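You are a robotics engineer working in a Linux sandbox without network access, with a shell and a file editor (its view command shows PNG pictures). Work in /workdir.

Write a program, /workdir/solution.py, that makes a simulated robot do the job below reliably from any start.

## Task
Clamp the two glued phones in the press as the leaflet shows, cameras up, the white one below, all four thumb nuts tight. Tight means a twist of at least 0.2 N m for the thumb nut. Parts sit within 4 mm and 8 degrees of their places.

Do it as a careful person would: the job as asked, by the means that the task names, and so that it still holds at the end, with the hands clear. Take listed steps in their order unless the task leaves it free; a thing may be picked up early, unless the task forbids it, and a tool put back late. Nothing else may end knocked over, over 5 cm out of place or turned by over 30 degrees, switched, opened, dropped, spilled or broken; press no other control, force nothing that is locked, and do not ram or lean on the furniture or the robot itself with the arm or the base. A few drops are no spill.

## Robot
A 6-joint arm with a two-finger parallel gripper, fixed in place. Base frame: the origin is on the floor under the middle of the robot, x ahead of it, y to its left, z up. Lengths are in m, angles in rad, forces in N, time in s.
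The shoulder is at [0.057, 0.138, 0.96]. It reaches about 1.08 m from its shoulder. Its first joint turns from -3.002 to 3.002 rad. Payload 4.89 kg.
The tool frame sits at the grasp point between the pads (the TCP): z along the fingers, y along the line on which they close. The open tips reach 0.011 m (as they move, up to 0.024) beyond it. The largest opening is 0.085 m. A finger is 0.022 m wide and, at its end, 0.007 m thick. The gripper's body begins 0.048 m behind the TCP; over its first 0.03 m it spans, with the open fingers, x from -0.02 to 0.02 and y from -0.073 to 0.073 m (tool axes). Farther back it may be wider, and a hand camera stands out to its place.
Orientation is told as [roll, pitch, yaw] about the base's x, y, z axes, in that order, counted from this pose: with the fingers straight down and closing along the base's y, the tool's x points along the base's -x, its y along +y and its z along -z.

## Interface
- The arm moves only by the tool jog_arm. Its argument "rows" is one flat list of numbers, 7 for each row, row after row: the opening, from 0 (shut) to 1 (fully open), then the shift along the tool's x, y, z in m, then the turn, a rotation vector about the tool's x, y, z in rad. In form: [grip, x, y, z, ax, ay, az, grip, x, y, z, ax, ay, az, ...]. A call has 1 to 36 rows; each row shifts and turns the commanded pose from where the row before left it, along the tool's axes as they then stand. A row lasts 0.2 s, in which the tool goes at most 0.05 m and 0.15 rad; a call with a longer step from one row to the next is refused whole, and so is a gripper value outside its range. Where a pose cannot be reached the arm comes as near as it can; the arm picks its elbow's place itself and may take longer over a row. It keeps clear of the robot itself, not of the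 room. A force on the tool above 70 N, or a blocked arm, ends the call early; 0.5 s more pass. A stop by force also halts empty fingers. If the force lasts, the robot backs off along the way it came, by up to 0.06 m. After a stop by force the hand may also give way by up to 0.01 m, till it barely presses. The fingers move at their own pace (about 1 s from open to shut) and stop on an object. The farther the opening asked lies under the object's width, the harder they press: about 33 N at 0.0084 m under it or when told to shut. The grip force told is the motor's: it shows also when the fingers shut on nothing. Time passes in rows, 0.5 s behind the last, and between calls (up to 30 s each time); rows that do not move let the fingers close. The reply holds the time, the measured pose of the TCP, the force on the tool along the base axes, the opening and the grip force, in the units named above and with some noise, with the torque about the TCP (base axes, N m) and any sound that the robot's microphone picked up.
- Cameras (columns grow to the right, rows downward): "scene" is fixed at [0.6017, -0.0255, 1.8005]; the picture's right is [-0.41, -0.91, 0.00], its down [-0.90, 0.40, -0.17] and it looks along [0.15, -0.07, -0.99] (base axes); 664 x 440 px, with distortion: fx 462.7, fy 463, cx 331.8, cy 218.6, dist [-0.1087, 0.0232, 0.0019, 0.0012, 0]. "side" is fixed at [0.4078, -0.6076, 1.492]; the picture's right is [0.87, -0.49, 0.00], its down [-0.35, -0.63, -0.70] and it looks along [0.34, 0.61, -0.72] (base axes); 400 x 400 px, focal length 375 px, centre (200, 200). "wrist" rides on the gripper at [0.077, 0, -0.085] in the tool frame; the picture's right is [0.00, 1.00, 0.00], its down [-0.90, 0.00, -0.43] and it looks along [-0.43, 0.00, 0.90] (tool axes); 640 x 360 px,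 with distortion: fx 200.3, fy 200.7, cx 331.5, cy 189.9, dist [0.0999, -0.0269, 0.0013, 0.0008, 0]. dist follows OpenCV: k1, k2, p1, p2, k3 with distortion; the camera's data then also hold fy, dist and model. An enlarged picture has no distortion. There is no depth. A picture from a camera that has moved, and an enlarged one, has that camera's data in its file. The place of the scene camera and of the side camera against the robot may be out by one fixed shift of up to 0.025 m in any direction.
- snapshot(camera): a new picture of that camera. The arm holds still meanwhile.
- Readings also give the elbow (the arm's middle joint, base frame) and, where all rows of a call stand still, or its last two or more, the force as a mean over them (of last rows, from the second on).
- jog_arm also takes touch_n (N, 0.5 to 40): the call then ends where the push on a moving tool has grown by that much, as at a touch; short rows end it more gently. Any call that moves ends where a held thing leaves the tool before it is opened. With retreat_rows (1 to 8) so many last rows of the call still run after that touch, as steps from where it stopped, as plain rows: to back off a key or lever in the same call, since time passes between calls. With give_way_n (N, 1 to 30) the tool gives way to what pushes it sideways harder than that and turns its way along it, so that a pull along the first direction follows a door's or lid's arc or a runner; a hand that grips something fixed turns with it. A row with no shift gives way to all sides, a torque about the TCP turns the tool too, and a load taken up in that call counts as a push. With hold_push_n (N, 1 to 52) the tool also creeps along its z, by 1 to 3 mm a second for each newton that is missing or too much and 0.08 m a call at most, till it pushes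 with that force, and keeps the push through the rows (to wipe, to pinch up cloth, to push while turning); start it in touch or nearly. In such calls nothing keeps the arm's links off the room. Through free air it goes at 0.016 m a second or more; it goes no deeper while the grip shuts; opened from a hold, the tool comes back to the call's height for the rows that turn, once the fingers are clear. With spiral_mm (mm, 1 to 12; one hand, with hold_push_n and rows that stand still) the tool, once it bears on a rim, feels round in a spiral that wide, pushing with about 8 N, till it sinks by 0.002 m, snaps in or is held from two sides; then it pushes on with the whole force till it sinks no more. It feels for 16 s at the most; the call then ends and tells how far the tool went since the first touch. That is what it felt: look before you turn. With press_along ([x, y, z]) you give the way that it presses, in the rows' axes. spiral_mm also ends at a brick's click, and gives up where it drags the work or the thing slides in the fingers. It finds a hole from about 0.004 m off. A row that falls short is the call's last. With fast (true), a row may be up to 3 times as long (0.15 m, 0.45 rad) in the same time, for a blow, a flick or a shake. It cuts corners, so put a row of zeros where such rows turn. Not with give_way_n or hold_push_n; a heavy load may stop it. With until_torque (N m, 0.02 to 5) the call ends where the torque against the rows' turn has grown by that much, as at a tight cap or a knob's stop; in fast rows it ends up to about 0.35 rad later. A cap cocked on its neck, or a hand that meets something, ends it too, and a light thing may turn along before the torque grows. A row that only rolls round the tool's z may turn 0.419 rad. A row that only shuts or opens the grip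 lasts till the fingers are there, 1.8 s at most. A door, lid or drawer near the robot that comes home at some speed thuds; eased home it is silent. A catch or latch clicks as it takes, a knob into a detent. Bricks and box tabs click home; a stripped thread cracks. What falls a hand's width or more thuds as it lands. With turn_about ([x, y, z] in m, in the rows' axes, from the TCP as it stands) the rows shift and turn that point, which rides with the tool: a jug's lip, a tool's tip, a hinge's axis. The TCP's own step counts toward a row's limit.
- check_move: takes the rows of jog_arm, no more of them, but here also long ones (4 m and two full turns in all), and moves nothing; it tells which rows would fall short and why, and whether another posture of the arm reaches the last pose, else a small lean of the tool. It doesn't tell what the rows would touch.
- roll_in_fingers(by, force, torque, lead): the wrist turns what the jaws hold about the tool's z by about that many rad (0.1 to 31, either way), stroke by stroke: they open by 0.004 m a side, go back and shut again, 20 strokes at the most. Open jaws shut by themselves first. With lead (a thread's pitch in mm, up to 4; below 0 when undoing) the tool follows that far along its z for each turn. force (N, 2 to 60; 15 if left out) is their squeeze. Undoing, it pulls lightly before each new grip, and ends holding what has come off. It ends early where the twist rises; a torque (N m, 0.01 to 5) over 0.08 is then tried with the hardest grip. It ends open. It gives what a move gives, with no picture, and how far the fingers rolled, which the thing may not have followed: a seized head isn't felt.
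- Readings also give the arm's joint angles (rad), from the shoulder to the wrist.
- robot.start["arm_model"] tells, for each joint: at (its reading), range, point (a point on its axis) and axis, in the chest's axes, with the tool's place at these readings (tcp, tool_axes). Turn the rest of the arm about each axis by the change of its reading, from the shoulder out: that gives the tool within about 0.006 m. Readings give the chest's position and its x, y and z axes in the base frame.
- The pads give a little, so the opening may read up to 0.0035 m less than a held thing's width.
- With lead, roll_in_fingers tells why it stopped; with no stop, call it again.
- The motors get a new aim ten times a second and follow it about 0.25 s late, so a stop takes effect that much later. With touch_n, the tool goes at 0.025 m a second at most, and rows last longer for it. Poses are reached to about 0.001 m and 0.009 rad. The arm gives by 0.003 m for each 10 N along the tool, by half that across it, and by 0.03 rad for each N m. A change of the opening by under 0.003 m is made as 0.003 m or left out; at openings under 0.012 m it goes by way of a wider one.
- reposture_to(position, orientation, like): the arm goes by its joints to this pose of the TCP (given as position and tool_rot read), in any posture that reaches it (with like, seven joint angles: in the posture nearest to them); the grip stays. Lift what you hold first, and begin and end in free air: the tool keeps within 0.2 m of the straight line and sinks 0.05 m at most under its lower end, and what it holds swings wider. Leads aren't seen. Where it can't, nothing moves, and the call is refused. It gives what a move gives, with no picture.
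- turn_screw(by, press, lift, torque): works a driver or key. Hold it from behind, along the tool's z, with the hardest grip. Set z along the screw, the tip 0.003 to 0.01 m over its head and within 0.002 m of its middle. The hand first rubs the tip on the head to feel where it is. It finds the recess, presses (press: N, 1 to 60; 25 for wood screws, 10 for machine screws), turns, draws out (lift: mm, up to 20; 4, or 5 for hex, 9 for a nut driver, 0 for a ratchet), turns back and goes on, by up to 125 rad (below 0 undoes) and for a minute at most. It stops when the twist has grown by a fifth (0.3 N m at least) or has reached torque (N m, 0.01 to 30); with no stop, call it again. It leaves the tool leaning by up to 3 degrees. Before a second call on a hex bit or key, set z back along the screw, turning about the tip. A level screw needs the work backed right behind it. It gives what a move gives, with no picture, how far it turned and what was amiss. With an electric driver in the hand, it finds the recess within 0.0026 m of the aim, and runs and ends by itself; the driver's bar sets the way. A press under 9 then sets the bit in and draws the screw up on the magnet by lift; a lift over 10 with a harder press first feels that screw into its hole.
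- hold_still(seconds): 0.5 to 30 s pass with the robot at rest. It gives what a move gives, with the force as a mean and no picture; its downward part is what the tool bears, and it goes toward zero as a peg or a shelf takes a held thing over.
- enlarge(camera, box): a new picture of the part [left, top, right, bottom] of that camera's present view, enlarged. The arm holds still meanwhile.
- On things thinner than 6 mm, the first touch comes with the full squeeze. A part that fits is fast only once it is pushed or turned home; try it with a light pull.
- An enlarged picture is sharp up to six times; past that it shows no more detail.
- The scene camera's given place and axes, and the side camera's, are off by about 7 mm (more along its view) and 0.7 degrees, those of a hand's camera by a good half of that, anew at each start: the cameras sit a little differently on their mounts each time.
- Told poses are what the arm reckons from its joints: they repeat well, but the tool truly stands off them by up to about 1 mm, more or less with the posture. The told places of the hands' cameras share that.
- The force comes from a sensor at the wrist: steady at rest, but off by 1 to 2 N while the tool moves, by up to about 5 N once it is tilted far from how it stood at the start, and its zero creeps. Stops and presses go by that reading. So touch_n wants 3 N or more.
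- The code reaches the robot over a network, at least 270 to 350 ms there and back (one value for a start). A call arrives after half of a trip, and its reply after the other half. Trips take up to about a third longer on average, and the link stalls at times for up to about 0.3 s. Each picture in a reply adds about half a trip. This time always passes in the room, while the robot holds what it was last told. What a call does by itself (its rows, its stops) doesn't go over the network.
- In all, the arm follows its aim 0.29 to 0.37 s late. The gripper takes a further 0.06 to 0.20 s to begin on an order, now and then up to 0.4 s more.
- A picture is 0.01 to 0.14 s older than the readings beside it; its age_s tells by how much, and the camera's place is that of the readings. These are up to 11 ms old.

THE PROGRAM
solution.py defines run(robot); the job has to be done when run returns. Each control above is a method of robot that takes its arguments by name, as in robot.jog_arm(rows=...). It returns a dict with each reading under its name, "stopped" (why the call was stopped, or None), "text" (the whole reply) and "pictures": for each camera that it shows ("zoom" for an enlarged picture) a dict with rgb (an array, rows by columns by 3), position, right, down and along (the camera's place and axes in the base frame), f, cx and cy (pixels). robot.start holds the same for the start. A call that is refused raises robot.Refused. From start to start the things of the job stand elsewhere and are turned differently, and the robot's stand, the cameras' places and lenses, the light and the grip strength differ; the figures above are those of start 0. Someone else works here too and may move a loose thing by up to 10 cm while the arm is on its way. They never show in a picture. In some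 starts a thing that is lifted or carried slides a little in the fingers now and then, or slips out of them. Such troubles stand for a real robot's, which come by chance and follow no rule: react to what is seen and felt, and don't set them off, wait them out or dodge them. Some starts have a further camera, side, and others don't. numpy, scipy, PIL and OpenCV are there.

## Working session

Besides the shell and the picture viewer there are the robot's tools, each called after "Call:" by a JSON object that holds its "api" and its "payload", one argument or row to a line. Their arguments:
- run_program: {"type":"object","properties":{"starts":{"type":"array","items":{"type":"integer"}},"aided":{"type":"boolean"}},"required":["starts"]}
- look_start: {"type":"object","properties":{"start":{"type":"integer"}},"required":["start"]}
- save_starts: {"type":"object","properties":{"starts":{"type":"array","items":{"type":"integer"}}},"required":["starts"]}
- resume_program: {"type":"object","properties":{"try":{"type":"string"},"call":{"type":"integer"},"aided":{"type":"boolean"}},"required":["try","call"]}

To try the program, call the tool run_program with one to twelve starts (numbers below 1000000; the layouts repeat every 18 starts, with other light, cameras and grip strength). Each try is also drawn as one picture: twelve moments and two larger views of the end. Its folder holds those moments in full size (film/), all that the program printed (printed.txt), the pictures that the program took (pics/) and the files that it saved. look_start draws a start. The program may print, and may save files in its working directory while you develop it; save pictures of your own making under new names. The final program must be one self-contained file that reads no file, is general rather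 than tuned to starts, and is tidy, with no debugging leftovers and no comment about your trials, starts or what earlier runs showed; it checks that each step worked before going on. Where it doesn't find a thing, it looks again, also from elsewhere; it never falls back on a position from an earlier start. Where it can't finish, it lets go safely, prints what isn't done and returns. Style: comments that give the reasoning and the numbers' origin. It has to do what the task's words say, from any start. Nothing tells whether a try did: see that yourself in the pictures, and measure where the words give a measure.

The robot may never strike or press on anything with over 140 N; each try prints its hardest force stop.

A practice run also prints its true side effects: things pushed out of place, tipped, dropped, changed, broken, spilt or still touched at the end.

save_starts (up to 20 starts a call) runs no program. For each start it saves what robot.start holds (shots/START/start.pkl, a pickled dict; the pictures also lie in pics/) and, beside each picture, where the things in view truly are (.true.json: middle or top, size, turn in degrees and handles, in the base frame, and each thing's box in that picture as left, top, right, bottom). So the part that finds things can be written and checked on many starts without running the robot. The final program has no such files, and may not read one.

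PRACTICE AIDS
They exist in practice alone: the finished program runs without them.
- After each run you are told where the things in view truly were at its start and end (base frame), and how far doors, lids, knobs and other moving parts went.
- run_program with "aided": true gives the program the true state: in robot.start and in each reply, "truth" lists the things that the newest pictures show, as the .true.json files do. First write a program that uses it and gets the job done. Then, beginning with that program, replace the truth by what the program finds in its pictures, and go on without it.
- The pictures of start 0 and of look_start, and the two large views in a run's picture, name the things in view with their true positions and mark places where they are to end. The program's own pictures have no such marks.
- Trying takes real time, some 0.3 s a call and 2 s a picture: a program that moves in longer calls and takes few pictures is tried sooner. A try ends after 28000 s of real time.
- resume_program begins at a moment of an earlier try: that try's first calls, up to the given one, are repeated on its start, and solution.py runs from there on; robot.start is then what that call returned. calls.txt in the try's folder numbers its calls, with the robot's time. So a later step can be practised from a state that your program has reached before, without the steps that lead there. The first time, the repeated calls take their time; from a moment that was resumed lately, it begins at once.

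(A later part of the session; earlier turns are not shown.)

```bash
cd /workdir && cat parts/70_job.py
```

```text
# ---------------------------------------------------------------- the job

SQUEEZE = 9 * MM                     # an opening this far under the width gives the full 33 N
STROKE = 2.9                         # the last joint's angle at each end of a turning stroke
SNUG_TORQUE = 0.12
TIGHT_TORQUE = 0.3                   # 0.2 N m is asked for; the fingers slip at 0.45
SPARE_TRIES = 12                     # for each step of the leaflet
# The parts have about 1 mm of play in the press, and the tool may truly stand 1 mm off. So a
# part that is blocked is measured anew, and then tried this far to each side.
RETRIES = in_mm((0, 0, 0), (0, 0, 0), (0, 1, 0), (0, -1, 0), (1, 0, 0), (-1, 0, 0))


def turns(kind):
    """In how many ways round a part fits its seat."""
    return 36 if kind.round else 1 if kind in PHONES else 2


def is_seated(part, seat):
    """Has a part that slipped out fallen into its place, or a nut onto its stud?"""
    kind, local = part.kind, inverse(seat) @ part.frame
    twist = wrap(turns(kind) * yaw_of(local)) / turns(kind) * (not kind.round)
    above = STUD_SIZE[2] if kind is NUT else 2 * MM
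    return (np.hypot(*local[:2, 3]) < 2.5 * MM and -2 * MM < local[2, 3] < above
            and max(lean_of(local), abs(twist)) < 4 * DEG)


class Job(Bench):
    """The steps of the leaflet."""

    def __init__(self, robot):
        super().__init__(robot)
        self.grasp = None                # the one that holds the held part
        self.tried = []                  # the hand's poses at all grasps so far
        self.knocked = False             # a heavy part may have hit the pins
        self.tight = set()

    def assemble(self):
        self.calibrate()
        self.survey()
        self.mount(PIN, [self.press @ pose(hole) for hole in PIN_HOLES])
        height = BASE_SIZE[2]
        for kind in (PAD, WHITE, PAD, GREEN, PAD, PLATE):
            self.mount(kind, [self.press @ flat(0, 0, height)])
            height += kind.size[2]
        for kind in (SLEEVE, NUT):
            self.mount(kind, [self.press @ flat(*stud, height) for stud in STUDS])
            height += kind.size[2]
        # Twice round, crosswise, since tightening one nut can slacken another.
        for nut in 2 * self.fitted(NUT):
            self.tighten(nut)

    def mount(self, kind, seats):
        """Fill these seats with parts of a kind, starting anew after each mishap."""
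        for _ in range(len(seats) + SPARE_TRIES):
            log("=== mount", kind.name, "real %.0f" % (_time.time() - _DBG["t0"]))  #DBG
            part = self.choose(kind, seats)
            seats.sort(key=lambda seat: not is_seated(part, seat))
            if not is_seated(part, seats[0]):
                done = self.fetch(part) and self.install(seats[0])
            elif kind is NUT:
                log("fell onto its stud")  #DBG
                done = self.resume_nut(part, seats[0])
            else:
                log("fell into its seat")  #DBG
                self.loose.remove(part)
                done = True
            if done:
                self.mounted.append(Part(kind, seats.pop(0)))
            if self.knocked and not self.missing(kind):
                self.check_pins()
            if not seats:
                return
        raise Trouble(f"a {kind.name} could not be brought to its place")

    def fitted(self, kind):
        return [part for part in self.mounted if part.kind is kind]

    def left_to_do(self):
        counts = {kind: KIT[kind] - len(self.fitted(kind)) for kind in KIT}
        return ", ".join([f"fit {count} x {kind.name}" for kind, count in counts.items() if count]
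                         + [f"tighten {KIT[NUT] - len(self.tight)} x {NUT.name}"])

    def withdraw(self):
        """Put down whatever is still held, and take the hand away."""
        try:
            if self.holds():
                self.set_aside()
            self.let_go()
            self.park(self.arm.aim[:3, 3] if self.press is None else self.press[:3, 3])
        except (Trouble, self.robot.Refused) as trouble:
            self.arm.grip(self.arm.width() + FINGER_PLAY)
            print(f"The hand has let go, but could not be withdrawn: {trouble}.")

    # ---- taking a part

    def choose(self, kind, seats):
        """The part of a kind to take next: one that has strayed, else the nearest."""
        while self.missing(kind) and self.search(kind, seats):
            pass
        parts = [part for part in self.loose if part.kind is kind]
        if not parts:
            raise Trouble(f"no {kind.name} is to be found")
        shoulder = pose(self.arm.shoulder)
        return min(parts, key=lambda part: (not part.strayed, apart(part.frame, shoulder)))

    def plan_grasp(self, part):
        """The best grasp, and rather not one that has been tried before."""
        def repeats(hand):
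            return any(np.abs(hand - other).max() < 0.3 and apart(hand, other) < 12 * MM
                       for other in nearby)

        nearby = [hand for hand in self.tried if np.linalg.norm(hand[:3, 3] - part.middle()) < 0.1]
        options = list(grasps(part)) if lean_of(part.frame) < 1 * DEG else []
        if part.strayed:
            options += [option._replace(cost=option.cost + 5) for option in grasps_anyhow(part)]
        return self.best((option._replace(cost=option.cost + 12 * repeats(option.hand))
                          for option in options), around=part)

    def sight(self, part, leeway):
        """Measure a part where it is expected. Gives whether it is there."""
        kind = part.kind
        view = self.look(part.outline(), leeway * (1.5 if kind.round else 3.5))
        frame, score = refine(view, kind, part.frame, leeway, 0.5 * MM)
        log("sight", kind.name, round(score, 2), show(inverse(part.frame) @ frame), sketch(view, [(kind, frame)], "see " + kind.name))  #DBG
        # Pads and sleeves fit to 0.85 and more; glare hides a part of the others' edges.
        if score < (0.7 if kind in (PAD, SLEEVE) else 0.5):
            self.forget(part)
            return False
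        frame[2, 3] = part.frame[2, 3]
        part.frame = frame
        part.note_lens(view)
        return True

    def overlook(self, part, grasp):
        """A place over the mat, where nothing tall stands, from which a part is seen."""
        local = apply(inverse(self.press), part.frame[:3, 3])
        local[:2] = np.clip(local[:2], self.mat[0] - [0, 0.1], self.mat[1] - [0, 20 * MM])
        hand = self.aloft(hand_pose(apply(self.press, local), 0))
        way = part.frame[:2, 3] - hand[:2, 3]
        yaw = self.arm.bearing(hand[:3, 3]) if grasp is None else yaw_and_lean(grasp.hand)[0]
        if np.linalg.norm(way) > 30 * MM:
            yaw = np.arctan2(way[1], way[0])
        hand = hand_pose(hand[:3, 3], yaw)
        last = self.arm.posture(hand)[2]
        return hand @ flat(0, 0, 0, np.clip(last, -ROLL_LIMIT, ROLL_LIMIT) - last)

    def fetch(self, part):
        """Pick up a part. It may have been moved meanwhile, so it is sighted on the way down."""
        if part.strayed:
            return self.retrieve(part)
        self.rise()
        self.arm.opening = part.kind.width + FINGER_PLAY
        self.travel(self.overlook(part, self.plan_grasp(part)))
        if not self.sight(part, 12 * MM):
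            return False
        grasp = self.plan_grasp(part)
        if grasp is None:
            self.shove(part)
            return False
        self.come_down(raised(grasp.hand, 38 * MM))
        before = part.frame
        if not self.sight(part, 5 * MM):
            return False
        if apart(before, part.frame) > 4 * MM or angle_between(before, part.frame) > 4 * DEG:
            return False
        grasp = grasp._replace(hand=part.frame @ inverse(before) @ grasp.hand)
        self.go(raised(grasp.hand, 22 * MM))
        return self.pick_up(part, grasp, [grasp.hand])

    def retrieve(self, part):
        """Pick up a part that a search has just measured, however it lies."""
        grasp = self.plan_grasp(part)
        if grasp is None:
            self.shove(part)
            return False
        start = self.arm.within_reach(backed(grasp.hand, 35 * MM))
        self.arm.opening = grasp.width + FINGER_PLAY
        try:
            self.travel(start)
        except OutOfReach:
            self.tried.append(grasp.hand)
            return False
        return self.pick_up(part, grasp, [start, grasp.hand])

    def come_down(self, hand):
        if apart(hand, self.arm.aim) > 15 * MM or angle_between(hand, self.arm.aim) > 45 * DEG:
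            self.travel(hand)
        self.go(hand)

    def shove(self, part):
        """Slide a part that is out of reach or hemmed in to where it can be gripped."""
        kind, before, points, others = part.kind, part.frame, part.cloud(), self.solids(but=part)
        least = np.minimum(clearances(points, others).min(1) - 0.5 * MM, 3 * MM)
        yaws = yaw_of(before) + np.arange(0, 360, 30 if kind.round else 90) * DEG
        for distance, way in product(in_mm(30, 50, 70, 90, 110), map(heading, yaws)):
            sweep = np.vstack([points + way * gone for gone in np.linspace(8 * MM, distance, 8)])
            if ((clearances(sweep, others).min(1) < least).any()
                    or self.off_mat(points + way * distance) > max(self.off_mat(points), 0)):
                continue
            # Two fingers apart push it straight.
            spacing = round(0.35 * np.ptp(points @ np.cross(UP, way)), 3) * (not kind.round)
            push = self.best(pushes(points, way, spacing))
            part.frame = shifted(before, way * distance)
            grasp = push and self.plan_grasp(part)
            if grasp and self.arm.posture(grasp.hand)[0] > 30 * MM:
                log("shove", distance, way)  #DBG
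                self.push(push, way, distance)
                if part.strayed:
                    self.forget(part)
                return
            part.frame = before
        raise Trouble(f"there is no room to grip a {kind.name}")

    def push(self, start, way, distance):
        """Come down behind a thing and push it gently along."""
        self.rise()
        self.arm.opening = start.width
        self.travel(start.hand)
        self.go(raised(start.hand, 38 * MM))
        if not self.arm.move(start.hand, step=5 * MM, touch_n=7):
            self.arm.move(shifted(start.hand, way * (distance + PUSH_GAP)), step=5 * MM, touch_n=12)
        log("shoved", self.arm.reading["stopped"], self.arm.reading["contact_force"])  #DBG
        self.go(shifted(self.arm.aim, -5 * MM * way))

    def take_hold(self, part, grasp, approach):
        """Feel the way in through the poses of `approach` and grip. Gives whether it holds."""
        arm, kind = self.arm, part.kind
        self.tried.append(grasp.hand)
        if any(arm.move(hand, step=5 * MM, touch_n=7) for hand in approach):
            log("blocked", np.round(change(grasp.hand, arm.aim)[:3] / MM, 1), arm.reading["contact_force"])  #DBG
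            self.go(backed(arm.aim, 20 * MM))
            self.forget(part)
            return False
        arm.grip(grasp.width - SQUEEZE if grasp.square else 0)
        # The fingers centre and square the part; only the hand's other errors stay with it.
        error = change(arm.measured(), grasp.hand) * [1, 0, 1, 0, 1, 0]
        self.loose.remove(part)
        self.held, part.frame = part, nudge(error) @ inverse(grasp.hand) @ part.frame
        if kind.reversible and part.frame[2, 2] > 0:
            part.frame = kind.turned_over(part.frame)
        self.grasp = grasp._replace(square=grasp.square and abs(arm.width() - grasp.width) < 4 * MM)
        log("gripped", arm.width(), self.grasp.square, show(part.frame), arm.reading["contact_force"])  #DBG
        return self.holds() or self.lose()

    def pick_up(self, part, grasp, approach):
        if not self.take_hold(part, grasp, approach):
            return False
        # One that has strayed may be wedged, and is not to be torn out.
        if part.strayed and self.arm.move(raised(self.arm.aim, 35 * MM), step=5 * MM, touch_n=25):
            return self.lose()
        self.rise()
        return self.holds() or self.lose()

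    def lose(self):
        """Give up the held part: where it is now has to be found out."""
        log("LOST", self.held.kind.name, self.arm.width(), show(inverse(self.press) @ self.arm.measured()), (self.arm.reading["stopped"] or "")[:60])  #DBG
        self.clue = apply(self.arm.measured(), self.held.middle())
        self.knocked |= not self.held.kind.round
        self.let_go()
        return False

    def let_go(self, retreat=0.0):
        self.arm.grip(max(self.arm.width(), self.grasp.width if self.held else 0) + FINGER_PLAY)
        self.held = None
        if retreat:
            self.go(backed(self.arm.aim, retreat), step=15 * MM)
        self.rise()

    # ---- placing a part

    def measure_held(self):
        """Look how the part sits in the fingers now. Gives whether it was made out."""
        part, kind = self.held, self.held.kind
        shape = SQUEEZED_PAD if kind is PAD else kind
        margin = 6 * MM if kind.round else 15 * MM
        view = self.look(apply(self.arm.measured(), part.outline()), margin)
        hand = self.hand_in(view)
        expected, pivot = hand @ part.frame, hand @ pose((0, 0, tip_reach(kind.width) - 5 * MM))
        yaw = 0 if kind.round else 0.05
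        slide = 8 * MM if kind.round else 20 * MM
        frame, share = fit([view], shape, expected, [slide, 1 * MM, 4 * MM, 0.01, 0.2, yaw], pivot,
                           grid(x=(-slide, slide, 1 * MM), z=(-3 * MM, 9 * MM, 1.5 * MM),
                                pitch=(-0.48, 0.48, 0.04)))
        log("held", kind.name, round(share, 2), show(inverse(pivot) @ frame @ inverse(expected) @ pivot))  #DBG
        # A small part's distance shows poorly, so unless it has plainly slid, its depth in
        # the fingers is taken to be the same as before.
        spread = [1 * MM, 1 * MM, 0.2 * MM, 0.005, 0.01, yaw]
        steady, steady_share = fit([view], shape, expected, spread, pivot)
        if steady_share > share - 0.06:
            frame, share = steady, steady_share
        log("  steady", round(steady_share, 2), show(inverse(pivot) @ steady @ inverse(expected) @ pivot), sketch(view, [(shape, frame)], "held " + kind.name))  #DBG
        if share < 0.4:
            return False
        part.frame = inverse(hand) @ frame
        part.note_lens(view, hand)
        part.frame[1, 3] = 0             # the fingers centre it better than the camera measures
        return True

    def plan_place(self, seat):
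        """The hand's pose that puts the held part on a seat, in any turn that suits the part."""
        part, kind = self.held, self.held.kind
        hands = [seat @ flat(0, 0, 0, yaw) @ inverse(part.frame)
                 for yaw in np.linspace(0, 2 * np.pi, turns(kind), endpoint=False)]
        # A nut has to turn about the tool's axis, and the first stroke is to be a long one.
        if not self.grasp.square or kind is NUT and hand_lean(hands[0]) > 3 * DEG:
            return None
        place = self.best(Option(hand, 3 * self.arm.posture(hand)[2] * (kind is NUT), kind.width)
                          for hand in hands)
        return place and place.hand

    def install(self, seat):
        """Bring the held part to its seat and let go. Gives whether it is there."""
        kind = self.held.kind
        for offset in RETRIES:
            hand = self.plan_place(seat)
            if hand is None:
                break
            self.travel(hand)
            if not self.holds():
                return self.lose()
            if not self.measure_held():
                break
            hand = self.plan_place(seat @ pose(offset))
            if hand is None:
                break
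            if angle_between(hand, self.arm.aim) > 15 * DEG:
                self.travel(hand)
            if self.insert(hand, seat):
                self.let_go()
                return self.confirm(kind, seat)
            if not self.holds():
                return self.lose()
            self.knocked |= not kind.round
        self.set_aside()
        return False

    def insert(self, hand, seat):
        """Lower the held part into the press. Gives whether it has come home."""
        def short():
            return (arm.measured() - hand)[2, 3]

        arm, kind = self.arm, self.held.kind
        mouth = self.level + (BASE_SIZE[2] if kind is PIN else STUD_SIZE[2]) - seat[2, 3]
        if self.holds():
            arm.settle(raised(hand, mouth + 5 * MM), self.held.frame[:3, 3])
        if not self.holds():
            return False
        if kind is NUT:
            return self.start_nut(raised(hand, mouth)) and self.run_nut_down(seat)
        # A flat part that catches by one end turns in the fingers at about 5 N; the round
        # ones need more to ride in over their chamfers.
        arm.move(raised(hand, -1.5 * MM), step=4 * MM, touch_n=10 if kind.round else 4)
        log("insert short %.1f" % (short() / MM), (arm.reading["stopped"] or "")[:50], arm.reading["contact_force"], arm.width())  #DBG
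        if kind.round and self.holds() and short() > mouth - 4 * MM:
            down = (-UP @ arm.aim[:3, :3]).tolist()
            arm.send([arm.aim] * 2, hold_push_n=10, spiral_mm=2.5, press_along=down)
            log("spiral short %.1f" % (short() / MM), np.round((arm.measured() - hand)[:2, 3] / MM, 1), arm.reading["text"][:400])  #DBG
        return self.holds() and short() < 3.5 * MM

    def confirm(self, kind, seat):
        """Has a part stayed on its seat as the hand went away?"""
        share = tint_share(self.look(apply(seat, kind.body), 10 * MM), kind, seat)
        log("confirm %.2f" % share)  #DBG
        if share < 0.3:
            self.clue = seat[:3, 3]
        return share >= 0.3

    def check_pins(self):
        """Push upright a pin that was knocked askew in its hole, or fit it anew if it is gone."""
        self.knocked = False
        for pin in self.fitted(PIN):
            for _ in range(3):
                frame = self.measure_pin(pin.frame)
                if frame is None:
                    self.mounted.remove(pin)
                    self.clue = pin.middle()
                    self.mount(PIN, [pin.frame])
                    break
                top = apply(frame, np.vstack(drum(*in_mm(5, 44, 54, 0))))
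                off = (top.mean(0) - pin.frame[:3, 3]) * [1, 1, 0]
                distance = np.linalg.norm(off)
                # A pin that leans lets the stack stand off by as much again, and 1 mm more;
                # pushed upright, it takes the stack back with it.
                start = distance > 2 * MM and self.best(pushes(top, -off / distance, 0.0))
                if not start:
                    break
                log("straighten", np.round(off / MM, 1))  #DBG
                self.push(start, -off / distance, distance)

    def measure_pin(self, seat):
        """How a pin stands in its hole, seen from outside the press; None if it is not there."""
        inward = np.arctan2(*(self.press - seat)[1::-1, 3])
        stand = self.best(
            Option(self.aloft(hand_pose(seat[:3, 3], inward + by)), 6 * abs(by), FULL_OPENING)
            for by in np.arange(-60, 61, 20) * DEG)
        if stand is None:
            raise Trouble("there is no room to look at a stop pin")
        self.rise()
        self.arm.opening = FULL_OPENING
        self.travel(stand.hand)
        view = self.look(apply(seat, PIN.body), 15 * MM)
        view.hide(apply(seat, np.vstack(drum(*in_mm(9, 0, 14, 0)))))
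        frame, share = fit([view], PIN, seat, [0.5 * MM, 0.5 * MM, 0, 0.1, 0.1, 0], seat,
                           grid(roll=(-0.2, 0.2, 0.02), pitch=(-0.2, 0.2, 0.02)))
        log("pin check %.2f tint %.2f lean %.1f" % (share, tint_share(view, PIN, frame), lean_of(frame) / DEG), np.round((apply(frame, 49 * MM * UP) - seat[:3, 3])[:2] / MM, 1), sketch(view, [(PIN, frame)], "pin"), check_truth(Part(PIN, frame)))  #DBG
        return frame if share > 0.4 else None

    def free_spots(self, kind):
        """The roomiest spots of the mat within easy reach, each with a cost for want of room."""
        ticks = [np.arange(low + 50 * MM, high - 40 * MM, 20 * MM) for low, high in self.mat.T]
        spots = np.array([spot for spot in apply(self.press, list(product(*ticks, [0])))
                          if self.arm.posture(hand_pose(spot, 0))[0] > 70 * MM])
        # The mat's front edge is near the bench's, and what tips over may roll.
        front = apply(inverse(self.press), spots)[:, 1] - self.mat[0, 1]
        room = np.minimum(clearances(spots + 3 * MM * UP, self.solids()).min(0), 0.8 * front)
        return [(spots[i], max(0, kind.size[0] / 2 + 40 * MM - room[i]) / (5 * MM))
                for i in np.argsort(-room)[:25]]

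    def set_aside(self):
        """Put the held part down on a free spot of the mat, from where it is taken anew."""
        part, kind, sure = self.held, self.held.kind, self.grasp.square
        width = round(self.arm.width(), 3)
        self.rise()
        options = (Option(shifted(rest.hand, spot), rest.cost + cost, width)
                   for rest, (spot, cost) in product(rests(part, width), self.free_spots(kind)))
        place = self.best(options, load=part.cloud())
        if place is None:
            raise Trouble(f"there is no room to set down a {kind.name}")
        self.travel(place.hand)
        if self.holds():
            self.go(raised(place.hand, 20 * MM if sure else 70 * MM))
        if not self.holds():
            self.lose()
            return
        self.arm.move(raised(place.hand, -4 * MM if sure else -25 * MM), step=4 * MM, touch_n=6)
        frame, short = place.hand @ part.frame, (self.arm.measured() - place.hand)[2, 3]
        log("set aside short %.1f lean %.0f at" % (short / MM, lean_of(frame) / DEG), np.round((inverse(self.press) @ frame)[:3, 3] / MM), self.holds())  #DBG
        self.loose.append(Part(kind, flat(*frame[:2, 3], self.level, yaw_of(frame))))
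        self.loose[-1].lens_evidence = part.lens_evidence
        if not (sure and self.holds() and lean_of(frame) < 1 * DEG and abs(short) < 4 * MM):
            self.forget(self.loose[-1])
        self.let_go(retreat=40 * MM)

    # ---- the nuts

    def stroke(self, end, pitch=0.0):
        """Poses that roll the hand until its last joint is at `end`, following a thread."""
        angle = end - self.arm.posture(self.arm.aim)[2]
        count = int(abs(angle) / 0.41) + 1
        return [self.arm.aim @ flat(0, 0, pitch * part / (2 * np.pi), part)
                for part in angle * np.arange(1, count + 1) / count]

    def hover_over(self, nut):
        """Bring the open hand over a nut on its stud. Gives a grasp that leaves room to turn."""
        options = (option._replace(cost=self.arm.posture(option.hand)[2] * nut.strayed)
                   for option in grasps(nut) if hand_lean(option.hand) < 1 * DEG)
        grasp = self.best(options, around=nut)
        if grasp is None:
            raise Trouble("there is no room to grip a nut on its stud")
        self.rise()
        self.arm.opening = NUT.width + FINGER_PLAY
        self.travel(grasp.hand)
        self.go(raised(grasp.hand, 18 * MM))
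        return grasp

    def resume_nut(self, nut, seat):
        """Screw on a nut that has fallen onto a stud. Gives whether it is snug."""
        nut.frame = flat(*seat[:2, 3], nut.frame[2, 3])
        grasp = self.hover_over(nut)
        if not self.take_hold(nut, grasp, [grasp.hand]):
            return False
        if not (self.start_nut(grasp.hand) and self.run_nut_down(seat)):
            return self.install(seat)
        self.let_go()
        return True

    def start_nut(self, tip):
        """Set the held nut on its stud's tip and give it a turn. Gives whether the thread took."""
        arm = self.arm
        arm.move(raised(tip, -5 * MM), step=2 * MM, touch_n=6)
        log("nut sunk %.1f" % ((tip - arm.measured())[2, 3] / MM), arm.reading["contact_force"])  #DBG
        if self.holds():
            arm.send(self.stroke(STROKE, THREAD_PITCH), until_torque=SNUG_TORQUE)
        log("first stroke sunk %.1f" % ((tip - arm.measured())[2, 3] / MM), arm.reading["stopped"], arm.reading["contact_force"])  #DBG
        pulled = self.holds() and arm.move(raised(arm.aim, 6 * MM), step=1.5 * MM, touch_n=4)
        log("pull sunk %.1f" % ((tip - arm.measured())[2, 3] / MM), bool(pulled), arm.reading["contact_force"])  #DBG
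        return bool(pulled) and self.holds()

    def turn_nut(self, seat, end, **guards):
        """Let go, roll back on the stud's axis, grip and roll to `end`. Gives why it stopped."""
        arm = self.arm
        # However it has slid in the fingers, a started nut is at least 3 mm down its stud.
        highest = self.level + STUD_SIZE[2] - 3 * MM + NUT.tip_height + tip_reach(NUT.width)
        arm.grip(NUT.width + FINGER_PLAY)
        arm.move(hand_pose([*seat[:2, 3], min(arm.aim[2, 3], highest)], yaw_and_lean(arm.aim)[0]))
        arm.send(self.stroke(-end), last_opening=NUT.width - SQUEEZE)
        return self.holds() and arm.send(self.stroke(end, THREAD_PITCH), **guards)

    def run_nut_down(self, seat):
        """Turn a started nut, stroke by stroke, until it is snug on its sleeve."""
        arm, stops, count = self.arm, 0, 0
        snug = seat[2, 3] + NUT.tip_height + tip_reach(NUT.width)
        while count < 12 and stops < 3 and self.holds():
            stopped = self.turn_nut(seat, STROKE, until_torque=SNUG_TORQUE)
            log("stroke", count, "short %.1f" % ((arm.measured()[2, 3] - snug) / MM), np.round((arm.measured() - seat)[:2, 3] / MM, 1), arm.reading["contact_force"], arm.width(), (stopped or "")[:50])  #DBG
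            if stopped and arm.measured()[2, 3] < snug + 3 * MM:
                return True
            count, stops = count + 1, stops + bool(stopped)
        # It binds on the way, or never meets the sleeve: take it off again.
        for _ in range(count + 1 if self.holds() else 0):
            log("undo")  #DBG
            self.turn_nut(seat, -STROKE)
        return False

    def tighten(self, nut):
        """Turn a snug nut until it stands still under the full torque."""
        if self.arm.move(self.hover_over(nut).hand, step=4 * MM, touch_n=7):
            raise Trouble("the fingers did not get round a nut")
        for _ in range(6):
            reply = self.arm.use(self.robot.roll_in_fingers, by=2.0, force=30, torque=TIGHT_TORQUE,
                                 lead=THREAD_PITCH / MM)
            self.arm.opening = self.arm.width()
            log("tighten", reply["fingers rolled"], reply["strokes"], reply["stopped"], reply["position"], reply["gripper_width"])  #DBG
            if "torque" in (reply["stopped"] or "") and abs(reply["fingers rolled"]) < 0.1:
                self.tight.add(nut)
                self.rise()
                return
        raise Trouble("a nut did not come tight")


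def run(robot):
    job = Job(robot)
    try:
        job.assemble()
        print("The phones are clamped and all four nuts are tight.")
    except (Trouble, robot.Refused) as trouble:
        print(f"Not finished: {trouble}. Left to do: {job.left_to_do()}.")
    final_truth(job)  #DBG
    job.withdraw()
    print("real %.0f sim %.0f" % (_time.time() - _DBG["t0"], job.arm.reading["time_s"]))  #DBG
```

```bash
cd /workdir && for s in 54 55 56 57 58 59 60 61 62 63 64 65; do echo "== $s"; grep " tighten" runs/021_start$s/log.txt | awk '{printf "%s(%s)%s ", $3, $4, ($5=="the"?"":"N"); } END{print ""}'; done; grep " tighten" runs/021_start62/log.txt | cut -c1-200 | head -3; ls runs/021_start62; tail -30 runs/021_start62/calls.txt | cut -c1-250
```

```text
== 54
1.292(3) 0.0(2) 2.007(2)N 0.297(2) 0.0(2) 2.007(3)N 0.122(2) 0.262(2) 0.0(2) 1.745(3) 0.0(2) 0.314(2) 0.0(2) 0.087(2) 0.279(2) 0.0(2) 0.14(2) 0.0(2) 
== 55
2.007(2)N 0.14(2) 0.454(2) 0.0(2) 2.007(2)N 0.14(2) 0.0(2) 2.007(4)N 0.663(2) 0.0(2) 2.007(2)N 0.14(2) 0.0(2) 0.436(2) 0.017(2) 0.14(2) 0.14(2) 0.0(2) 0.349(2) 0.0(2) 0.14(2) 0.14(2) 0.0(2) 
== 56
1.344(3) 0.0(2) 2.007(2)N 0.436(2) 0.0(2) 1.623(3) 0.157(2) 0.0(2) 1.536(3) 0.0(2) 0.105(2) 0.681(2) 0.0(2) 0.017(2) 0.332(2) 0.0(2) 0.279(2) 0.384(2) 0.0(2) 
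== 57
2.007(4)N 0.0(2) 2.007(2)N 0.0(2) 1.292(3) 0.349(2) 0.559(2) 0.017(2) 2.007(3)N 0.0(2) 0.017(2) 0.157(2) 0.0(2) 0.349(2) 0.0(2) 0.157(2) 0.0(2) 
== 58
2.007(2)N 0.681(2) 0.0(2) 2.007(2)N 0.89(3) 0.017(2) 2.007(3)N 0.017(2) 2.007(3)N 0.017(2) 0.157(2) 0.0(2) 0.401(2) 0.384(2) 0.017(2) 0.017(2) 0.017(2) 
== 59
0.785(2) 0.0(2) 2.007(2)N 0.0(2) 2.007(3)N 0.0(2) 2.007(3)N 0.209(2) 0.0(2) 0.14(2) 0.087(2) 0.087(2) 0.0(2) 0.349(2) 0.0(2) 
== 60
0.803(2) 0.0(2) 1.745(3) 0.0(2) 1.134(3) 0.0(2) 2.007(3)N 0.122(2) 0.0(2) 0.087(2) 0.105(2) 0.471(2) 0.087(2) 0.07(2) 0.0(2) 
== 61
1.292(3) 0.0(2) 2.007(2)N 0.349(2) 0.14(2) 0.0(2) 1.292(3) 0.14(2) 0.0(2) 2.007(3)N 1.012(2) 0.0(2) 0.663(2) 0.0(2) 0.14(2) 0.0(2) 0.017(2) 0.0(2) 
== 62
0.14(2) 0.0(2) 1.745(3) 0.0(2) 1.553(3) 0.0(2) 1.937(4) 0.0(2) 0.436(2) 0.14(2) 0.105(2) 0.681(2) 0.105(2) 0.105(2) 
== 63
2.007(2)N 0.524(2) 0.0(2) 0.908(2) 0.0(2) 2.007(2)N 0.524(2) 0.0(2) 1.99(3)N 0.0(2) 0.541(3) 0.0(2) 0.314(2) 0.14(2) 0.0(2) 0.349(2) 0.0(2) 0.314(2) 0.524(2) 0.0(2) 
== 64
1.309(3) 0.14(2) 0.0(2) 1.518(3) 0.0(2) 1.309(3) 0.0(2) 2.007(3)N 0.663(2) 0.733(4) 0.0(2) 0.314(2) 0.14(2) 0.0(2) 0.716(2) 0.0(2) 0.14(2) 0.0(2) 0.314(2) 0.0(2) 
== 65
2.007(2)N 0.716(3) 0.0(2) 1.449(3) 0.0(2) 2.007(2)N 0.314(2) 0.0(2) 2.007(3)N 0.017(2) 0.0(2) 0.332(2) 0.157(2) 0.0(2) 0.89(2) 0.0(2) 0.698(2) 0.0(2) 
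1237.9 tighten 0.14 2 the twist at the wrist rose to the torque asked for [0.7232, -0.0786, 0.8378] 0.0381
1251.3 tighten 0.0 2 the twist at the wrist rose to the torque asked for [0.7232, -0.0786, 0.8377] 0.0381
1276.7 tighten 1.745 3 the twist at the wrist rose to the torque asked for [0.6564, 0.0176, 0.838] 0.0399
calls.txt
film
film.png
log.txt
pics
printed.txt
s001_base.jpg
s002_base.jpg
s003_base.jpg
s004_base.jpg
s005_see_stop_pin.jpg
s006_see_stop_pin.jpg
s007_held_stop_pin.jpg
s008_see_stop_pin.jpg
s009_see_stop_pin.jpg
s010_held_stop_pin.jpg
s011.pkl
s011_found.jpg
s012.pkl
s012_found.jpg
s013_held_silicone_pad.jpg
s014_see_white_phone.jpg
s015_see_white_phone.jpg
s016_held_white_phone.jpg
s017_see_silicone_pad.jpg
s018_see_silicone_pad.jpg
s019_held_silicone_pad.jpg
s020_see_green_phone.jpg
s021_see_green_phone.jpg
s022_held_green_phone.jpg
s023_see_silicone_pad.jpg
s024_see_silicone_pad.jpg
s025_held_silicone_pad.jpg
s026_see_press_plate.jpg
s027_see_press_plate.jpg
s028_held_press_plate.jpg
s029_see_buffer_sleeve.jpg
s030_see_buffer_sleeve.jpg
s031_held_buffer_sleeve.jpg
s032_see_buffer_sleeve.jpg
s033_see_buffer_sleeve.jpg
s034_held_buffer_sleeve.jpg
s035_see_buffer_sleeve.jpg
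s036_see_buffer_sleeve.jpg
s037_held_buffer_sleeve.jpg
s038_see_buffer_sleeve.jpg
s039_see_buffer_sleeve.jpg
s040_held_buffer_sleeve.jpg
s041.pkl
s041_found.jpg
s042.pkl
s042_found.jpg
s043.pkl
s043_found.jpg
s044.pkl
s044_found.jpg
s045.pkl
s045_found.jpg
s046.pkl
s046_found.jpg
s047.pkl
s047_found.jpg
s048.pkl
s048_found.jpg
s049_held_thumb_nut.jpg
s050_held_thumb_nut.jpg
s051_see_thumb_nut.jpg
s052_see_thumb_nut.jpg
s053_held_thumb_nut.jpg
s054_see_thumb_nut.jpg
s055_see_thumb_nut.jpg
s056_held_thumb_nut.jpg
solution.py
543 1255.0 s jog_arm
544 1256.5 s jog_arm
545 1258.5 s jog_arm
546 1276.7 s roll_in_fingers
547 1290.1 s roll_in_fingers
548 1291.7 s jog_arm
549 1293.4 s jog_arm
550 1294.9 s jog_arm
551 1296.9 s jog_arm
552 1322.4 s roll_in_fingers
553 1336.1 s roll_in_fingers
554 1337.8 s jog_arm
555 1339.8 s jog_arm
556 1341.3 s jog_arm
557 1343.3 s jog_arm
558 1378.3 s roll_in_fingers
559 1392.1 s roll_in_fingers
560 1393.8 s jog_arm
561 1395.5 s jog_arm
562 1396.9 s jog_arm
563 1399.0 s jog_arm
564 1414.3 s roll_in_fingers
565 1436.0 s roll_in_fingers
566 1450.0 s roll_in_fingers
567 1465.8 s roll_in_fingers
568 1479.6 s roll_in_fingers
569 1493.3 s roll_in_fingers
570 1494.9 s jog_arm
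571 1496.5 s jog_arm
572 1500.5 s jog_arm
```

```bash
cd /workdir && cat runs/021_start62/printed.txt | tail -20 | cut -c1-300; for s in 54 55 56 57 58 59 60 61 62 63 64 65; do echo "== $s"; grep -cE "LOST" runs/021_start$s/log.txt; done
```

```text
Not finished: a nut did not come tight. Left to do: tighten 0 x thumb nut.
real 2857 sim 1500
== 54
0
== 55
0
== 56
0
== 57
0
== 58
0
== 59
0
== 60
0
== 61
2
== 62
2
== 63
0
== 64
1
== 65
0
```

```bash
cd /workdir && cat parts/10_geometry.py parts/15_debug.py
```

```text
"""Clamp two glued phones in the glue press, step by step as its leaflet shows.

Order: two stop pins, pad, white phone, pad, green phone, pad, press plate, four
buffer sleeves, four thumb nuts.

The scene camera gives a rough map of the bench. The hand camera, calibrated on the
press base, measures each part before it is gripped and again in the fingers, and the
hand is then placed so that the part, not the tool, meets its seat. A part that has been
moved or has slipped out is sought from several sides, gripped as it lies and, if need be,
set upright on the mat first.

Units are m, rad, N and s. A pose is a 4 x 4 matrix in the robot's base frame. A part's
own frame has its origin in the middle of its underside, x along its length and z up.
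"""
from collections import namedtuple
from functools import lru_cache
from itertools import product

import cv2
import numpy as np
from scipy.ndimage import map_coordinates
from scipy.spatial.transform import Rotation

MM = 1e-3
DEG = np.pi / 180
UP = np.array([0.0, 0.0, 1.0])


class Trouble(Exception):
    """A step that could not be done, in words for the final report."""


class OutOfReach(Trouble):
    """A move that fell short, without the arm having met anything."""


# ---------------------------------------------------------------- geometry

def turn(vector):
    return Rotation.from_rotvec(vector).as_matrix()


def turn_between(a, b):
    """The shortest rotation vector from one unit vector to another."""
    axis = np.cross(a, b)
    return axis / max(np.linalg.norm(axis), 1e-9) * np.arccos(np.clip(np.dot(a, b), -1, 1))


def heading(yaw):
    return np.array([np.cos(yaw), np.sin(yaw), 0.0])


def pose(position=(0, 0, 0), axes=None):
    frame = np.eye(4)
    frame[:3, 3] = position
    if axes is not None:
        frame[:3, :3] = axes
    return frame


def flat(x, y, z, yaw=0.0):
    return pose((x, y, z), turn([0, 0, yaw]))


def shifted(frame, by):
    return pose(frame[:3, 3] + by, frame[:3, :3])


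def inverse(frame):
    return pose(-frame[:3, :3].T @ frame[:3, 3], frame[:3, :3].T)


def apply(frame, points):
    return np.asarray(points) @ frame[:3, :3].T + frame[:3, 3]


def nudge(six):
    """The pose change for a shift and a rotation vector."""
    return pose(six[:3], turn(six[3:]))


def change(start, end):
    """The shift and rotation vector from one pose to another, in the first one's axes."""
    step = inverse(start) @ end
    return np.r_[step[:3, 3], Rotation.from_matrix(step[:3, :3]).as_rotvec()]


def yaw_of(frame):
    return np.arctan2(frame[1, 0], frame[0, 0])


def lean_of(frame):
    """The angle between a part's z and the vertical."""
    return np.arccos(np.clip(frame[2, 2], -1, 1))


def wrap(angle):
    return (angle + np.pi) % (2 * np.pi) - np.pi


def angle_between(a, b):
    return np.linalg.norm(change(a, b)[3:])


def raised(frame, height):
    return shifted(frame, [0, 0, height])


def apart(a, b):
    """The level distance between two poses."""
    return float(np.hypot(*(a[:2, 3] - b[:2, 3])))


def ring(radius, z, half=(0.0, 0.0), centre=(0.0, 0.0)):
    """Points round a circle or, with half sizes, round a rectangle with such corners."""
    angle = (np.arange(48) + 0.5) * np.pi / 24
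    way = np.c_[np.cos(angle), np.sin(angle)]
    xy = radius * way + np.sign(way) * np.maximum(np.array(half) - radius, 0) + centre
    return np.c_[xy, np.full(len(xy), z)]


def in_mm(*sizes):
    return np.array(sizes) * MM


def slab(width, height, radius, bevel):
    return [ring(radius - inset, z, np.array([128 * MM, width]) / 2 - inset)
            for z, inset in ((0, bevel), (bevel, 0), (height - bevel, 0), (height, bevel))]


def drum(radius, low, high, bevel):
    return [ring(radius - inset, z)
            for z, inset in ((low, bevel), (low + bevel, 0), (high - bevel, 0), (high, bevel))]


def block(size, *levels):
    return [ring(0, z, np.array(size[:2]) / 2) for z in levels]


def filling(size, grow=0.0):
    """Points all through a box or a drum, and which of them lie on its sides."""
    counts = np.rint(size / np.cbrt(size.prod() / 100)).astype(int).clip(2) + 1
    unit = np.stack(np.meshgrid(*(np.linspace(-1, 1, n) for n in counts)), -1).reshape(-1, 3)
    outward = np.abs(unit[:, :2]).max(1)
    if size[0] == size[1]:
        unit[:, :2] *= (outward / np.hypot(*unit[:, :2].T).clip(1e-9))[:, None]
    return unit * (size / 2 + grow) + UP * size[2] / 2, outward == 1


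class Kind:
    """A kind of part: its colour, its shape and how it is gripped.

    `pieces` are the corners of its convex pieces, the main one first; `blocks` are the same
    as (z, size) of boxes and drums; `rims` are sharp edges on its top and its underside.
    """

    def __init__(self, name, tint, size, pieces, blocks=None, rims=(), width=None,
                 tip_height=None, reversible=False):
        self.name = name
        self.tint = tint
        self.size = size
        self.pieces = [np.vstack(piece) for piece in pieces]
        self.body = self.pieces[0]
        self.middle = UP * (self.body[:, 2].min() + self.body[:, 2].max()) / 2
        self.blocks = blocks or [(0, size)]
        self.rims = rims
        self.round = size[0] == size[1]
        self.width = width or size[1]    # as the gripper reads it
        self.tip_height = tip_height     # of the finger tips over the part's underside
        self.reversible = reversible     # the same either way up

    def turned_over(self, frame):
        return frame @ pose(2 * self.middle, turn([np.pi, 0, 0]))


# ---------------------------------------------------------------- the kit

# All sizes are measured in calibrated hand camera pictures. The press's x points to the
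# right as seen from the robot, its y to the leaflet; heights count from the bench top.
BASE_SIZE = in_mm(180.3, 100.3, 18)
PIN_HOLES = in_mm((-70, 0, 6), (70, 0, 6))                 # where a seated pin's foot is
RACK_SIZE = in_mm(80, 28, 18)
RACK_HOLES = in_mm((-20, 0, 4), (20, 0, 4))
STUDS = in_mm((48, 33.5), (-48, -33.5), (-48, 33.5), (48, -33.5))    # in crosswise order
STUD_SIZE = in_mm(8, 8, 92.6)
THREAD_PITCH = 1.25 * MM                                   # M8
PLATE_SIZE = in_mm(132, 90.4, 6)
PHONE_LENS = in_mm(-45, 16, 10)                            # far left corner in the leaflet

BASE = Kind("press base", "grey", BASE_SIZE, [block(BASE_SIZE, BASE_SIZE[2])])
RACK = Kind("pin rack", "dark", RACK_SIZE, [block(RACK_SIZE, 0, RACK_SIZE[2])])
PAD = Kind("silicone pad", "red", in_mm(128, 57, 8), [slab(*in_mm(57, 8, 7, 1))],
           width=55 * MM, tip_height=1.5 * MM, reversible=True)
SQUEEZED_PAD = Kind(PAD.name, "red", PAD.size, [slab(*in_mm(54.8, 8, 7, 1))])
PHONES = WHITE, GREEN = [
    Kind(f"{tint} phone", tint, in_mm(128, 57, 10), [slab(*in_mm(57, 10, 7.5, 1.8))],
         tip_height=1.7 * MM) for tint in ("white", "green")]
PLATE = Kind("press plate", "dark", PLATE_SIZE,
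             [block(PLATE_SIZE, 0, PLATE_SIZE[2]), drum(*in_mm(12, 6, 32, 1))],
             blocks=[(0, PLATE_SIZE), (6 * MM, in_mm(24, 24, 26))],
             rims=[ring(5.1 * MM, z, centre=stud) for stud in STUDS for z in in_mm(0, 6)],
             width=24 * MM, tip_height=11 * MM)
PIN = Kind("stop pin", "brass", in_mm(10, 10, 54), [drum(*in_mm(5, 0, 54, 1.2))],
           rims=[ring(3.7 * MM, z) for z in in_mm(0, 54)], tip_height=36 * MM, reversible=True)
SLEEVE = Kind("buffer sleeve", "brass", in_mm(18, 18, 14), [drum(*in_mm(9.1, 0, 14, 0.8))],
              rims=[ring(4.4 * MM, z) for z in in_mm(0, 14)], tip_height=2.5 * MM, reversible=True)
NUT = Kind("thumb nut", "brass", in_mm(27, 27, 15),
           [drum(*in_mm(13.1, 5, 15, 0.4)), drum(*in_mm(8, 0, 5, 0.4))],
           blocks=[(5 * MM, in_mm(27, 27, 10)), (0, in_mm(16, 16, 5))],
           rims=[ring(4.3 * MM, z) for z in in_mm(0, 15)], width=26 * MM, tip_height=3 * MM)
# An A3 sheet on a stand, leaning back by 25 degrees.
LEAFLET = Kind("leaflet", "white", in_mm(420, 1, 297),
               [[in_mm((x, 0, 0), (x, 125.5, 269)) for x in (-210, 210)]])


class Part:
    """A part and its pose: on the bench, or in the hand's frame while it is held."""

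    def __init__(self, kind, frame, strayed=False):
        self.kind = kind
        self.frame = frame
        self.strayed = strayed           # found by a search: it may lie anyhow
        self.lens_evidence = 0.0

    def middle(self):
        return apply(self.frame, self.kind.middle)

    def outline(self):
        return apply(self.frame, np.vstack(self.kind.pieces))

    def solids(self):
        return [(self.frame @ pose(UP * z), size) for z, size in self.kind.blocks]

    def cloud(self, grow=0.0):
        return np.vstack([apply(frame, filling(size, grow)[0]) for frame, size in self.solids()])

    def note_lens(self, view, hand=np.eye(4)):
        """Turn a phone's frame end for end if its lens is seen at the other end."""
        if self.kind in PHONES:
            # Glare can whiten the lens in one view, so all views count together.
            self.lens_evidence += lens_end(view, hand @ self.frame)
            if self.lens_evidence < 0:
                self.frame = self.frame @ flat(0, 0, 0, np.pi)
                self.lens_evidence *= -1
import time as _time  #DBG
_DBG = {"arm": None, "n": 0, "t0": _time.time()}  #DBG
def log(*a):  #DBG
    t = _DBG["arm"].reading["time_s"] if _DBG["arm"] else 0  #DBG
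    with open("log.txt", "a") as f: print(f"{t:6.1f}", *a, file=f)  #DBG
def show(f):  #DBG
    return f"{np.round(f[:3, 3] / MM, 1)} {np.round(Rotation.from_matrix(f[:3, :3]).as_rotvec() / DEG, 1)}"  #DBG
def sketch(view, items, tag):  #DBG
    im = np.clip(view.rgb[:, :, ::-1], 0, 255).astype(np.uint8).copy()  #DBG
    im[view.clear == 0, 1] = np.minimum(im[view.clear == 0, 1].astype(int) + 25, 255)  #DBG
    for kind, fr in items:  #DBG
        for u in view.project(apply(fr, contour(view, kind, fr)[0])):  #DBG
            if abs(u).max() < 5000: cv2.circle(im, (int(round(u[0])), int(round(u[1]))), 1, (255, 0, 255), -1)  #DBG
    _DBG["n"] += 1  #DBG
    cv2.imwrite(f"s{_DBG['n']:03d}_{tag.replace(' ', '_')}.jpg", im)  #DBG
    return f"s{_DBG['n']:03d}"  #DBG
def sheet(views, part):  #DBG
    ims = []  #DBG
    for view in views:  #DBG
        im = np.clip(view.rgb[:, :, ::-1], 0, 255).astype(np.uint8).copy()  #DBG
        for u in view.project(apply(part.frame, contour(view, part.kind, part.frame, 60)[0])):  #DBG
            if abs(u).max() < 5000: cv2.circle(im, (int(round(u[0])), int(round(u[1]))), 0 if part.kind.round else 1, (255, 0, 255), -1)  #DBG
        ims.append(cv2.resize(im, (640, 358))[:, 140:500])  #DBG
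    _DBG["n"] += 1  #DBG
    cv2.imwrite(f"s{_DBG['n']:03d}_found.jpg", np.hstack(ims))  #DBG
    return f"s{_DBG['n']:03d}"  #DBG
def dump(kind, spot, views, job, seats):  #DBG
    import pickle  #DBG
    vs = [dict(vars(v), rgb=np.clip(v.rgb, 0, 255).astype(np.uint8), soft=None) for v in views]  #DBG
    parts = lambda ps: [(p.kind.name, p.frame, p.strayed) for p in ps]  #DBG
    pickle.dump(dict(seats=seats, kind=kind.name, spot=spot, views=vs, loose=parts(job.loose), mounted=parts(job.mounted), rack=job.rack and job.rack.frame, press=job.press, mat=job.mat, surroundings=job.surroundings, aim=job.arm.aim, truth=_DBG.get("truth")), open(f"s{_DBG['n'] + 1:03d}.pkl", "wb"))  #DBG
def check_truth(part):  #DBG
    things = [t for t in _DBG.get("truth") or [] if part.kind.name.split()[-1] in str(t.get("name"))]  #DBG
    if not things: return ""  #DBG
    c = apply(part.frame, UP * max(z + s[2] for z, s in part.kind.blocks) / 2)  #DBG
    t = min(things, key=lambda t: np.linalg.norm(t["centre"] - c))  #DBG
    return f"TRUTH off {np.round((c - t['centre']) / MM)} tilt {t.get('tilt')}"  #DBG
def final_truth(job):  #DBG
    if job.press is None or job.held is not None or not job.robot.start.get("truth"): return  #DBG
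    truth = job.robot.snapshot(camera="wrist").get("truth") or []  #DBG
    job.park(job.press[:3, 3])  #DBG
    truth += job.robot.snapshot(camera="scene").get("truth") or []  #DBG
    rows = {(t["name"][-5:], *np.round(apply(inverse(job.press), t["centre"]) / MM).astype(int).tolist(), t.get("tilt")) for t in truth}  #DBG
    log("FINAL", " ".join(str(r).replace(" ", "").replace("'", "") for r in sorted(rows, key=lambda r: r[3]) if abs(r[1]) < 90 and abs(r[2]) < 50))  #DBG
```

```bash
cd /workdir && cat parts/40_arm.py; grep -n roll_in runs/021_start62/calls.txt | head -3; sed -n 525,545p runs/021_start62/calls.txt
```

```text
# ---------------------------------------------------------------- the arm

DOWN = np.diag([-1.0, 1.0, -1.0])    # the tool's axes, straight down at yaw 0
FULL_OPENING = 85 * MM
ROLL_LIMIT = 2.9                     # the last joint ends at 3.05
SWING_LIMIT = -1.85                  # the robot's own body stops the first joint at -1.9
MAX_RECLINE = 8 * DEG                # so the elbow needs hardly more room than the shoulder
LONGEST_ROW = 48 * MM


def tip_reach(opening):
    """How far the tips stand beyond the TCP: 11 mm open, 24 mm shut, on 57.5 mm links."""
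    return np.sqrt((57.5 * MM) ** 2 - (opening / 2 - 5.7 * MM) ** 2) - 33 * MM


def hand_pose(position, yaw, lean=(0, 0, 0)):
    return pose(position, turn([0, 0, yaw]) @ turn(lean) @ DOWN)


def yaw_and_lean(hand):
    """The inverse of hand_pose."""
    lean = turn_between(-UP, hand[:3, 2])
    yaw = yaw_of(turn(-lean) @ hand[:3, :3] @ DOWN)
    return yaw, turn([0, 0, -yaw]) @ lean


def hand_lean(hand):
    return np.pi - lean_of(hand)


def backed(hand, distance):
    """The hand drawn back along its own axis."""
    return shifted(hand, -distance * hand[:3, 2])


class Arm:
    """Moves the hand to poses. jog_arm takes steps, so the commanded pose is kept here."""

    def __init__(self, robot):
        self.robot = robot
        self.reading = robot.start
        self.aim = self.measured()
        self.opening = FULL_OPENING
        model = robot.start["arm_model"]
        column, shoulder, _, elbow, wrist, knuckle, flange = np.array(model["point"])
        across = np.array(model["axis"][1])
        self.shoulder = column + robot.start["chest position"]
        self.offset = (knuckle - column) @ across
        self.links = np.linalg.norm(np.cross([elbow - shoulder, wrist - elbow], across), axis=1)
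        roll_axis = np.array(model["axis"][6])
        self.wrist_link = np.linalg.norm(np.cross(flange - knuckle, roll_axis))
        self.hand_length = (model["tcp"] - knuckle) @ roll_axis

    def measured(self):
        axes = Rotation.from_euler("xyz", self.reading["tool_rot"]).as_matrix() @ DOWN
        return pose(self.reading["position"], axes)

    def wrist(self, hand):
        """The middles of the wrist's three housings, and the first joint's angle."""
        knuckle = backed(hand, self.hand_length)[:3, 3]
        radius = max(np.hypot(*(knuckle - self.shoulder)[:2]), self.offset)
        first = self.bearing(knuckle) - np.arcsin(self.offset / radius)
        across = heading(first + np.pi / 2)
        link = np.cross(hand[:3, 2], across)
        corner = knuckle - self.wrist_link * link / np.linalg.norm(link)
        return np.array([knuckle, corner, corner - self.offset * across]), first

    def posture(self, hand):
        """For a pose of the hand: the reach to spare, and the first and last joint's angle."""
        housings, first = self.wrist(hand)
        across = heading(first + np.pi / 2)
        last = np.arctan2(np.cross(across, hand[:3, 1]) @ hand[:3, 2], across @ hand[:3, 1])
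        return self.links.sum() - np.linalg.norm(housings[2] - self.shoulder), first, last

    def recline(self, hand):
        """How far the upper arm leans back, where no camera sees and a wall may stand."""
        housings, first = self.wrist(hand)
        way, (upper, fore) = housings[2] - self.shoulder, self.links
        cosine = (upper ** 2 + way @ way - fore ** 2) / (2 * upper * np.linalg.norm(way))
        return np.arccos(np.clip(cosine, -1, 1)) - np.arctan2(way @ heading(first), way[2])

    def is_cramped(self, hand):
        """Would the wrist meet the robot's body, or the hand the forearm?

        The bounds are those that check_move reports; the body widens below the shoulder.
        """
        housings, first = self.wrist(hand)
        x, y, z = (housings - self.shoulder).T
        return (first < SWING_LIMIT or self.recline(hand) > MAX_RECLINE
                or hand[:3, 2] @ heading(first + np.pi / 2) < -np.sin(51 * DEG)
                or (np.hypot(x, y) < 0.18 + 1.4 * np.clip(-0.08 - z, 0, None)).any())

    def bearing(self, point):
        """The direction of a point from the arm's first axis."""
        return np.arctan2(point[1] - self.shoulder[1], point[0] - self.shoulder[0])

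    def within_reach(self, hand):
        """The pose, drawn in towards the robot or pushed out from it as far as need be."""
        outward = 2 * MM * heading(self.bearing(hand[:3, 3]))
        while self.posture(hand)[0] < 4 * MM:
            hand = shifted(hand, -outward)
        while self.recline(hand) > MAX_RECLINE:
            hand = shifted(hand, outward)
        return hand

    def send(self, poses, last_opening=None, **guards):
        """Go through the poses, a row each. Gives why the arm stopped, or None."""
        rows = []
        for goal in poses:
            count = int(np.linalg.norm((goal - self.aim)[:3, 3]) / LONGEST_ROW) + 1
            for left in range(count, 0, -1):
                step = change(self.aim, goal) / left
                self.aim = self.aim @ nudge(step)
                rows.append((self.aim, [self.opening / FULL_OPENING, *step]))
        if last_opening is not None:
            self.opening = float(np.clip(last_opening, 0, FULL_OPENING))
            rows.append((self.aim, [self.opening / FULL_OPENING, *np.zeros(6)]))
        for first in range(0, len(rows), 36):
            aims, numbers = zip(*rows[first:first + 36])
            self.aim = aims[-1]
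            self.reading = self.robot.jog_arm(rows=np.round(numbers, 9).ravel().tolist(), **guards)
            if self.reading["stopped"]:
                break
        self.follow()
        return self.reading["stopped"]

    def follow(self):
        """Keep the commanded pose in step with the readings.

        A stop resets it, and so does a row that falls short: such a gap is taken over whole.
        Gaps under 1 mm and 1 degree are mostly friction in the joints and are averaged out.
        """
        gap = change(self.aim, self.measured())
        plain = np.abs(gap) > np.repeat([1 * MM, 1 * DEG], 3)
        self.aim = self.aim @ nudge(gap * np.where(plain, 1.0, 0.3))

    def is_at(self, hand):
        here = self.measured()
        return (np.linalg.norm((here - hand)[:3, 3]) < 4 * MM
                and angle_between(here, hand) < 2 * DEG)

    def path(self, start, goal, step=36 * MM):
        """Poses straight from one to another, turning the way round that the last joint allows."""
        (yaw, lean), (last_yaw, last_lean) = map(yaw_and_lean, (start, goal))
        twist, last_twist = (first - last for _, first, last in map(self.posture, (start, goal)))
        swing = last_twist - twist + wrap(last_yaw - yaw - last_twist + twist)
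        way = goal[:3, 3] - start[:3, 3]
        length = np.linalg.norm(way)
        angle = abs(swing) + np.linalg.norm(last_lean - lean)
        count = int(max(length / step, angle / 0.14)) + 1
        shares = list(np.arange(1, count + 1) / count)
        # A long row is only followed to 1 mm; after a last row of 4 mm it is 0.2 mm.
        if length / count > 8 * MM:
            shares.insert(-1, 1 - 4 * MM / length)
        return [self.within_reach(hand_pose(start[:3, 3] + share * way, yaw + share * swing,
                                            lean + share * (last_lean - lean)))
                for share in shares]

    def move(self, goal, step=36 * MM, rest=0, **guards):
        poses = self.path(self.aim, goal, step)
        return self.send(poses + poses[-1:] * rest, **guards)

    def settle(self, goal, point):
        """Come down to a pose so exactly that a point of the hand is within 0.45 mm."""
        for _ in range(3):
            if self.move(goal, rest=2):
                return
            miss = apply(self.measured(), point) - apply(goal, point)
            log("settle", np.round(miss / MM, 2))  #DBG
            if np.hypot(*miss[:2]) < 0.45 * MM:
                return
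            self.move(raised(goal, 4 * MM))
        self.move(goal)

    def grip(self, opening):
        return self.send([], opening)

    def use(self, skill, **arguments):
        """Call one of the robot's own skills, after which the commanded pose is unknown."""
        self.reading = skill(**arguments)
        self.follow()
        return self.reading

    def width(self):
        return self.reading["gripper_width"]
540:540 1237.9 s roll_in_fingers
541:541 1251.3 s roll_in_fingers
546:546 1276.7 s roll_in_fingers
525 1193.0 s jog_arm
526 1194.4 s jog_arm
527 1195.6 s jog_arm
528 1200.6 s jog_arm
529 1204.6 s jog_arm
530 1206.3 s jog_arm
531 1207.5 s jog_arm
532 1213.1 s jog_arm
533 1215.7 s jog_arm
534 1217.0 s jog_arm
535 1218.7 s jog_arm
536 1219.0 s enlarge
537 1220.9 s jog_arm
538 1222.3 s jog_arm
539 1224.4 s jog_arm
540 1237.9 s roll_in_fingers
541 1251.3 s roll_in_fingers
542 1253.0 s jog_arm
543 1255.0 s jog_arm
544 1256.5 s jog_arm
545 1258.5 s jog_arm
```

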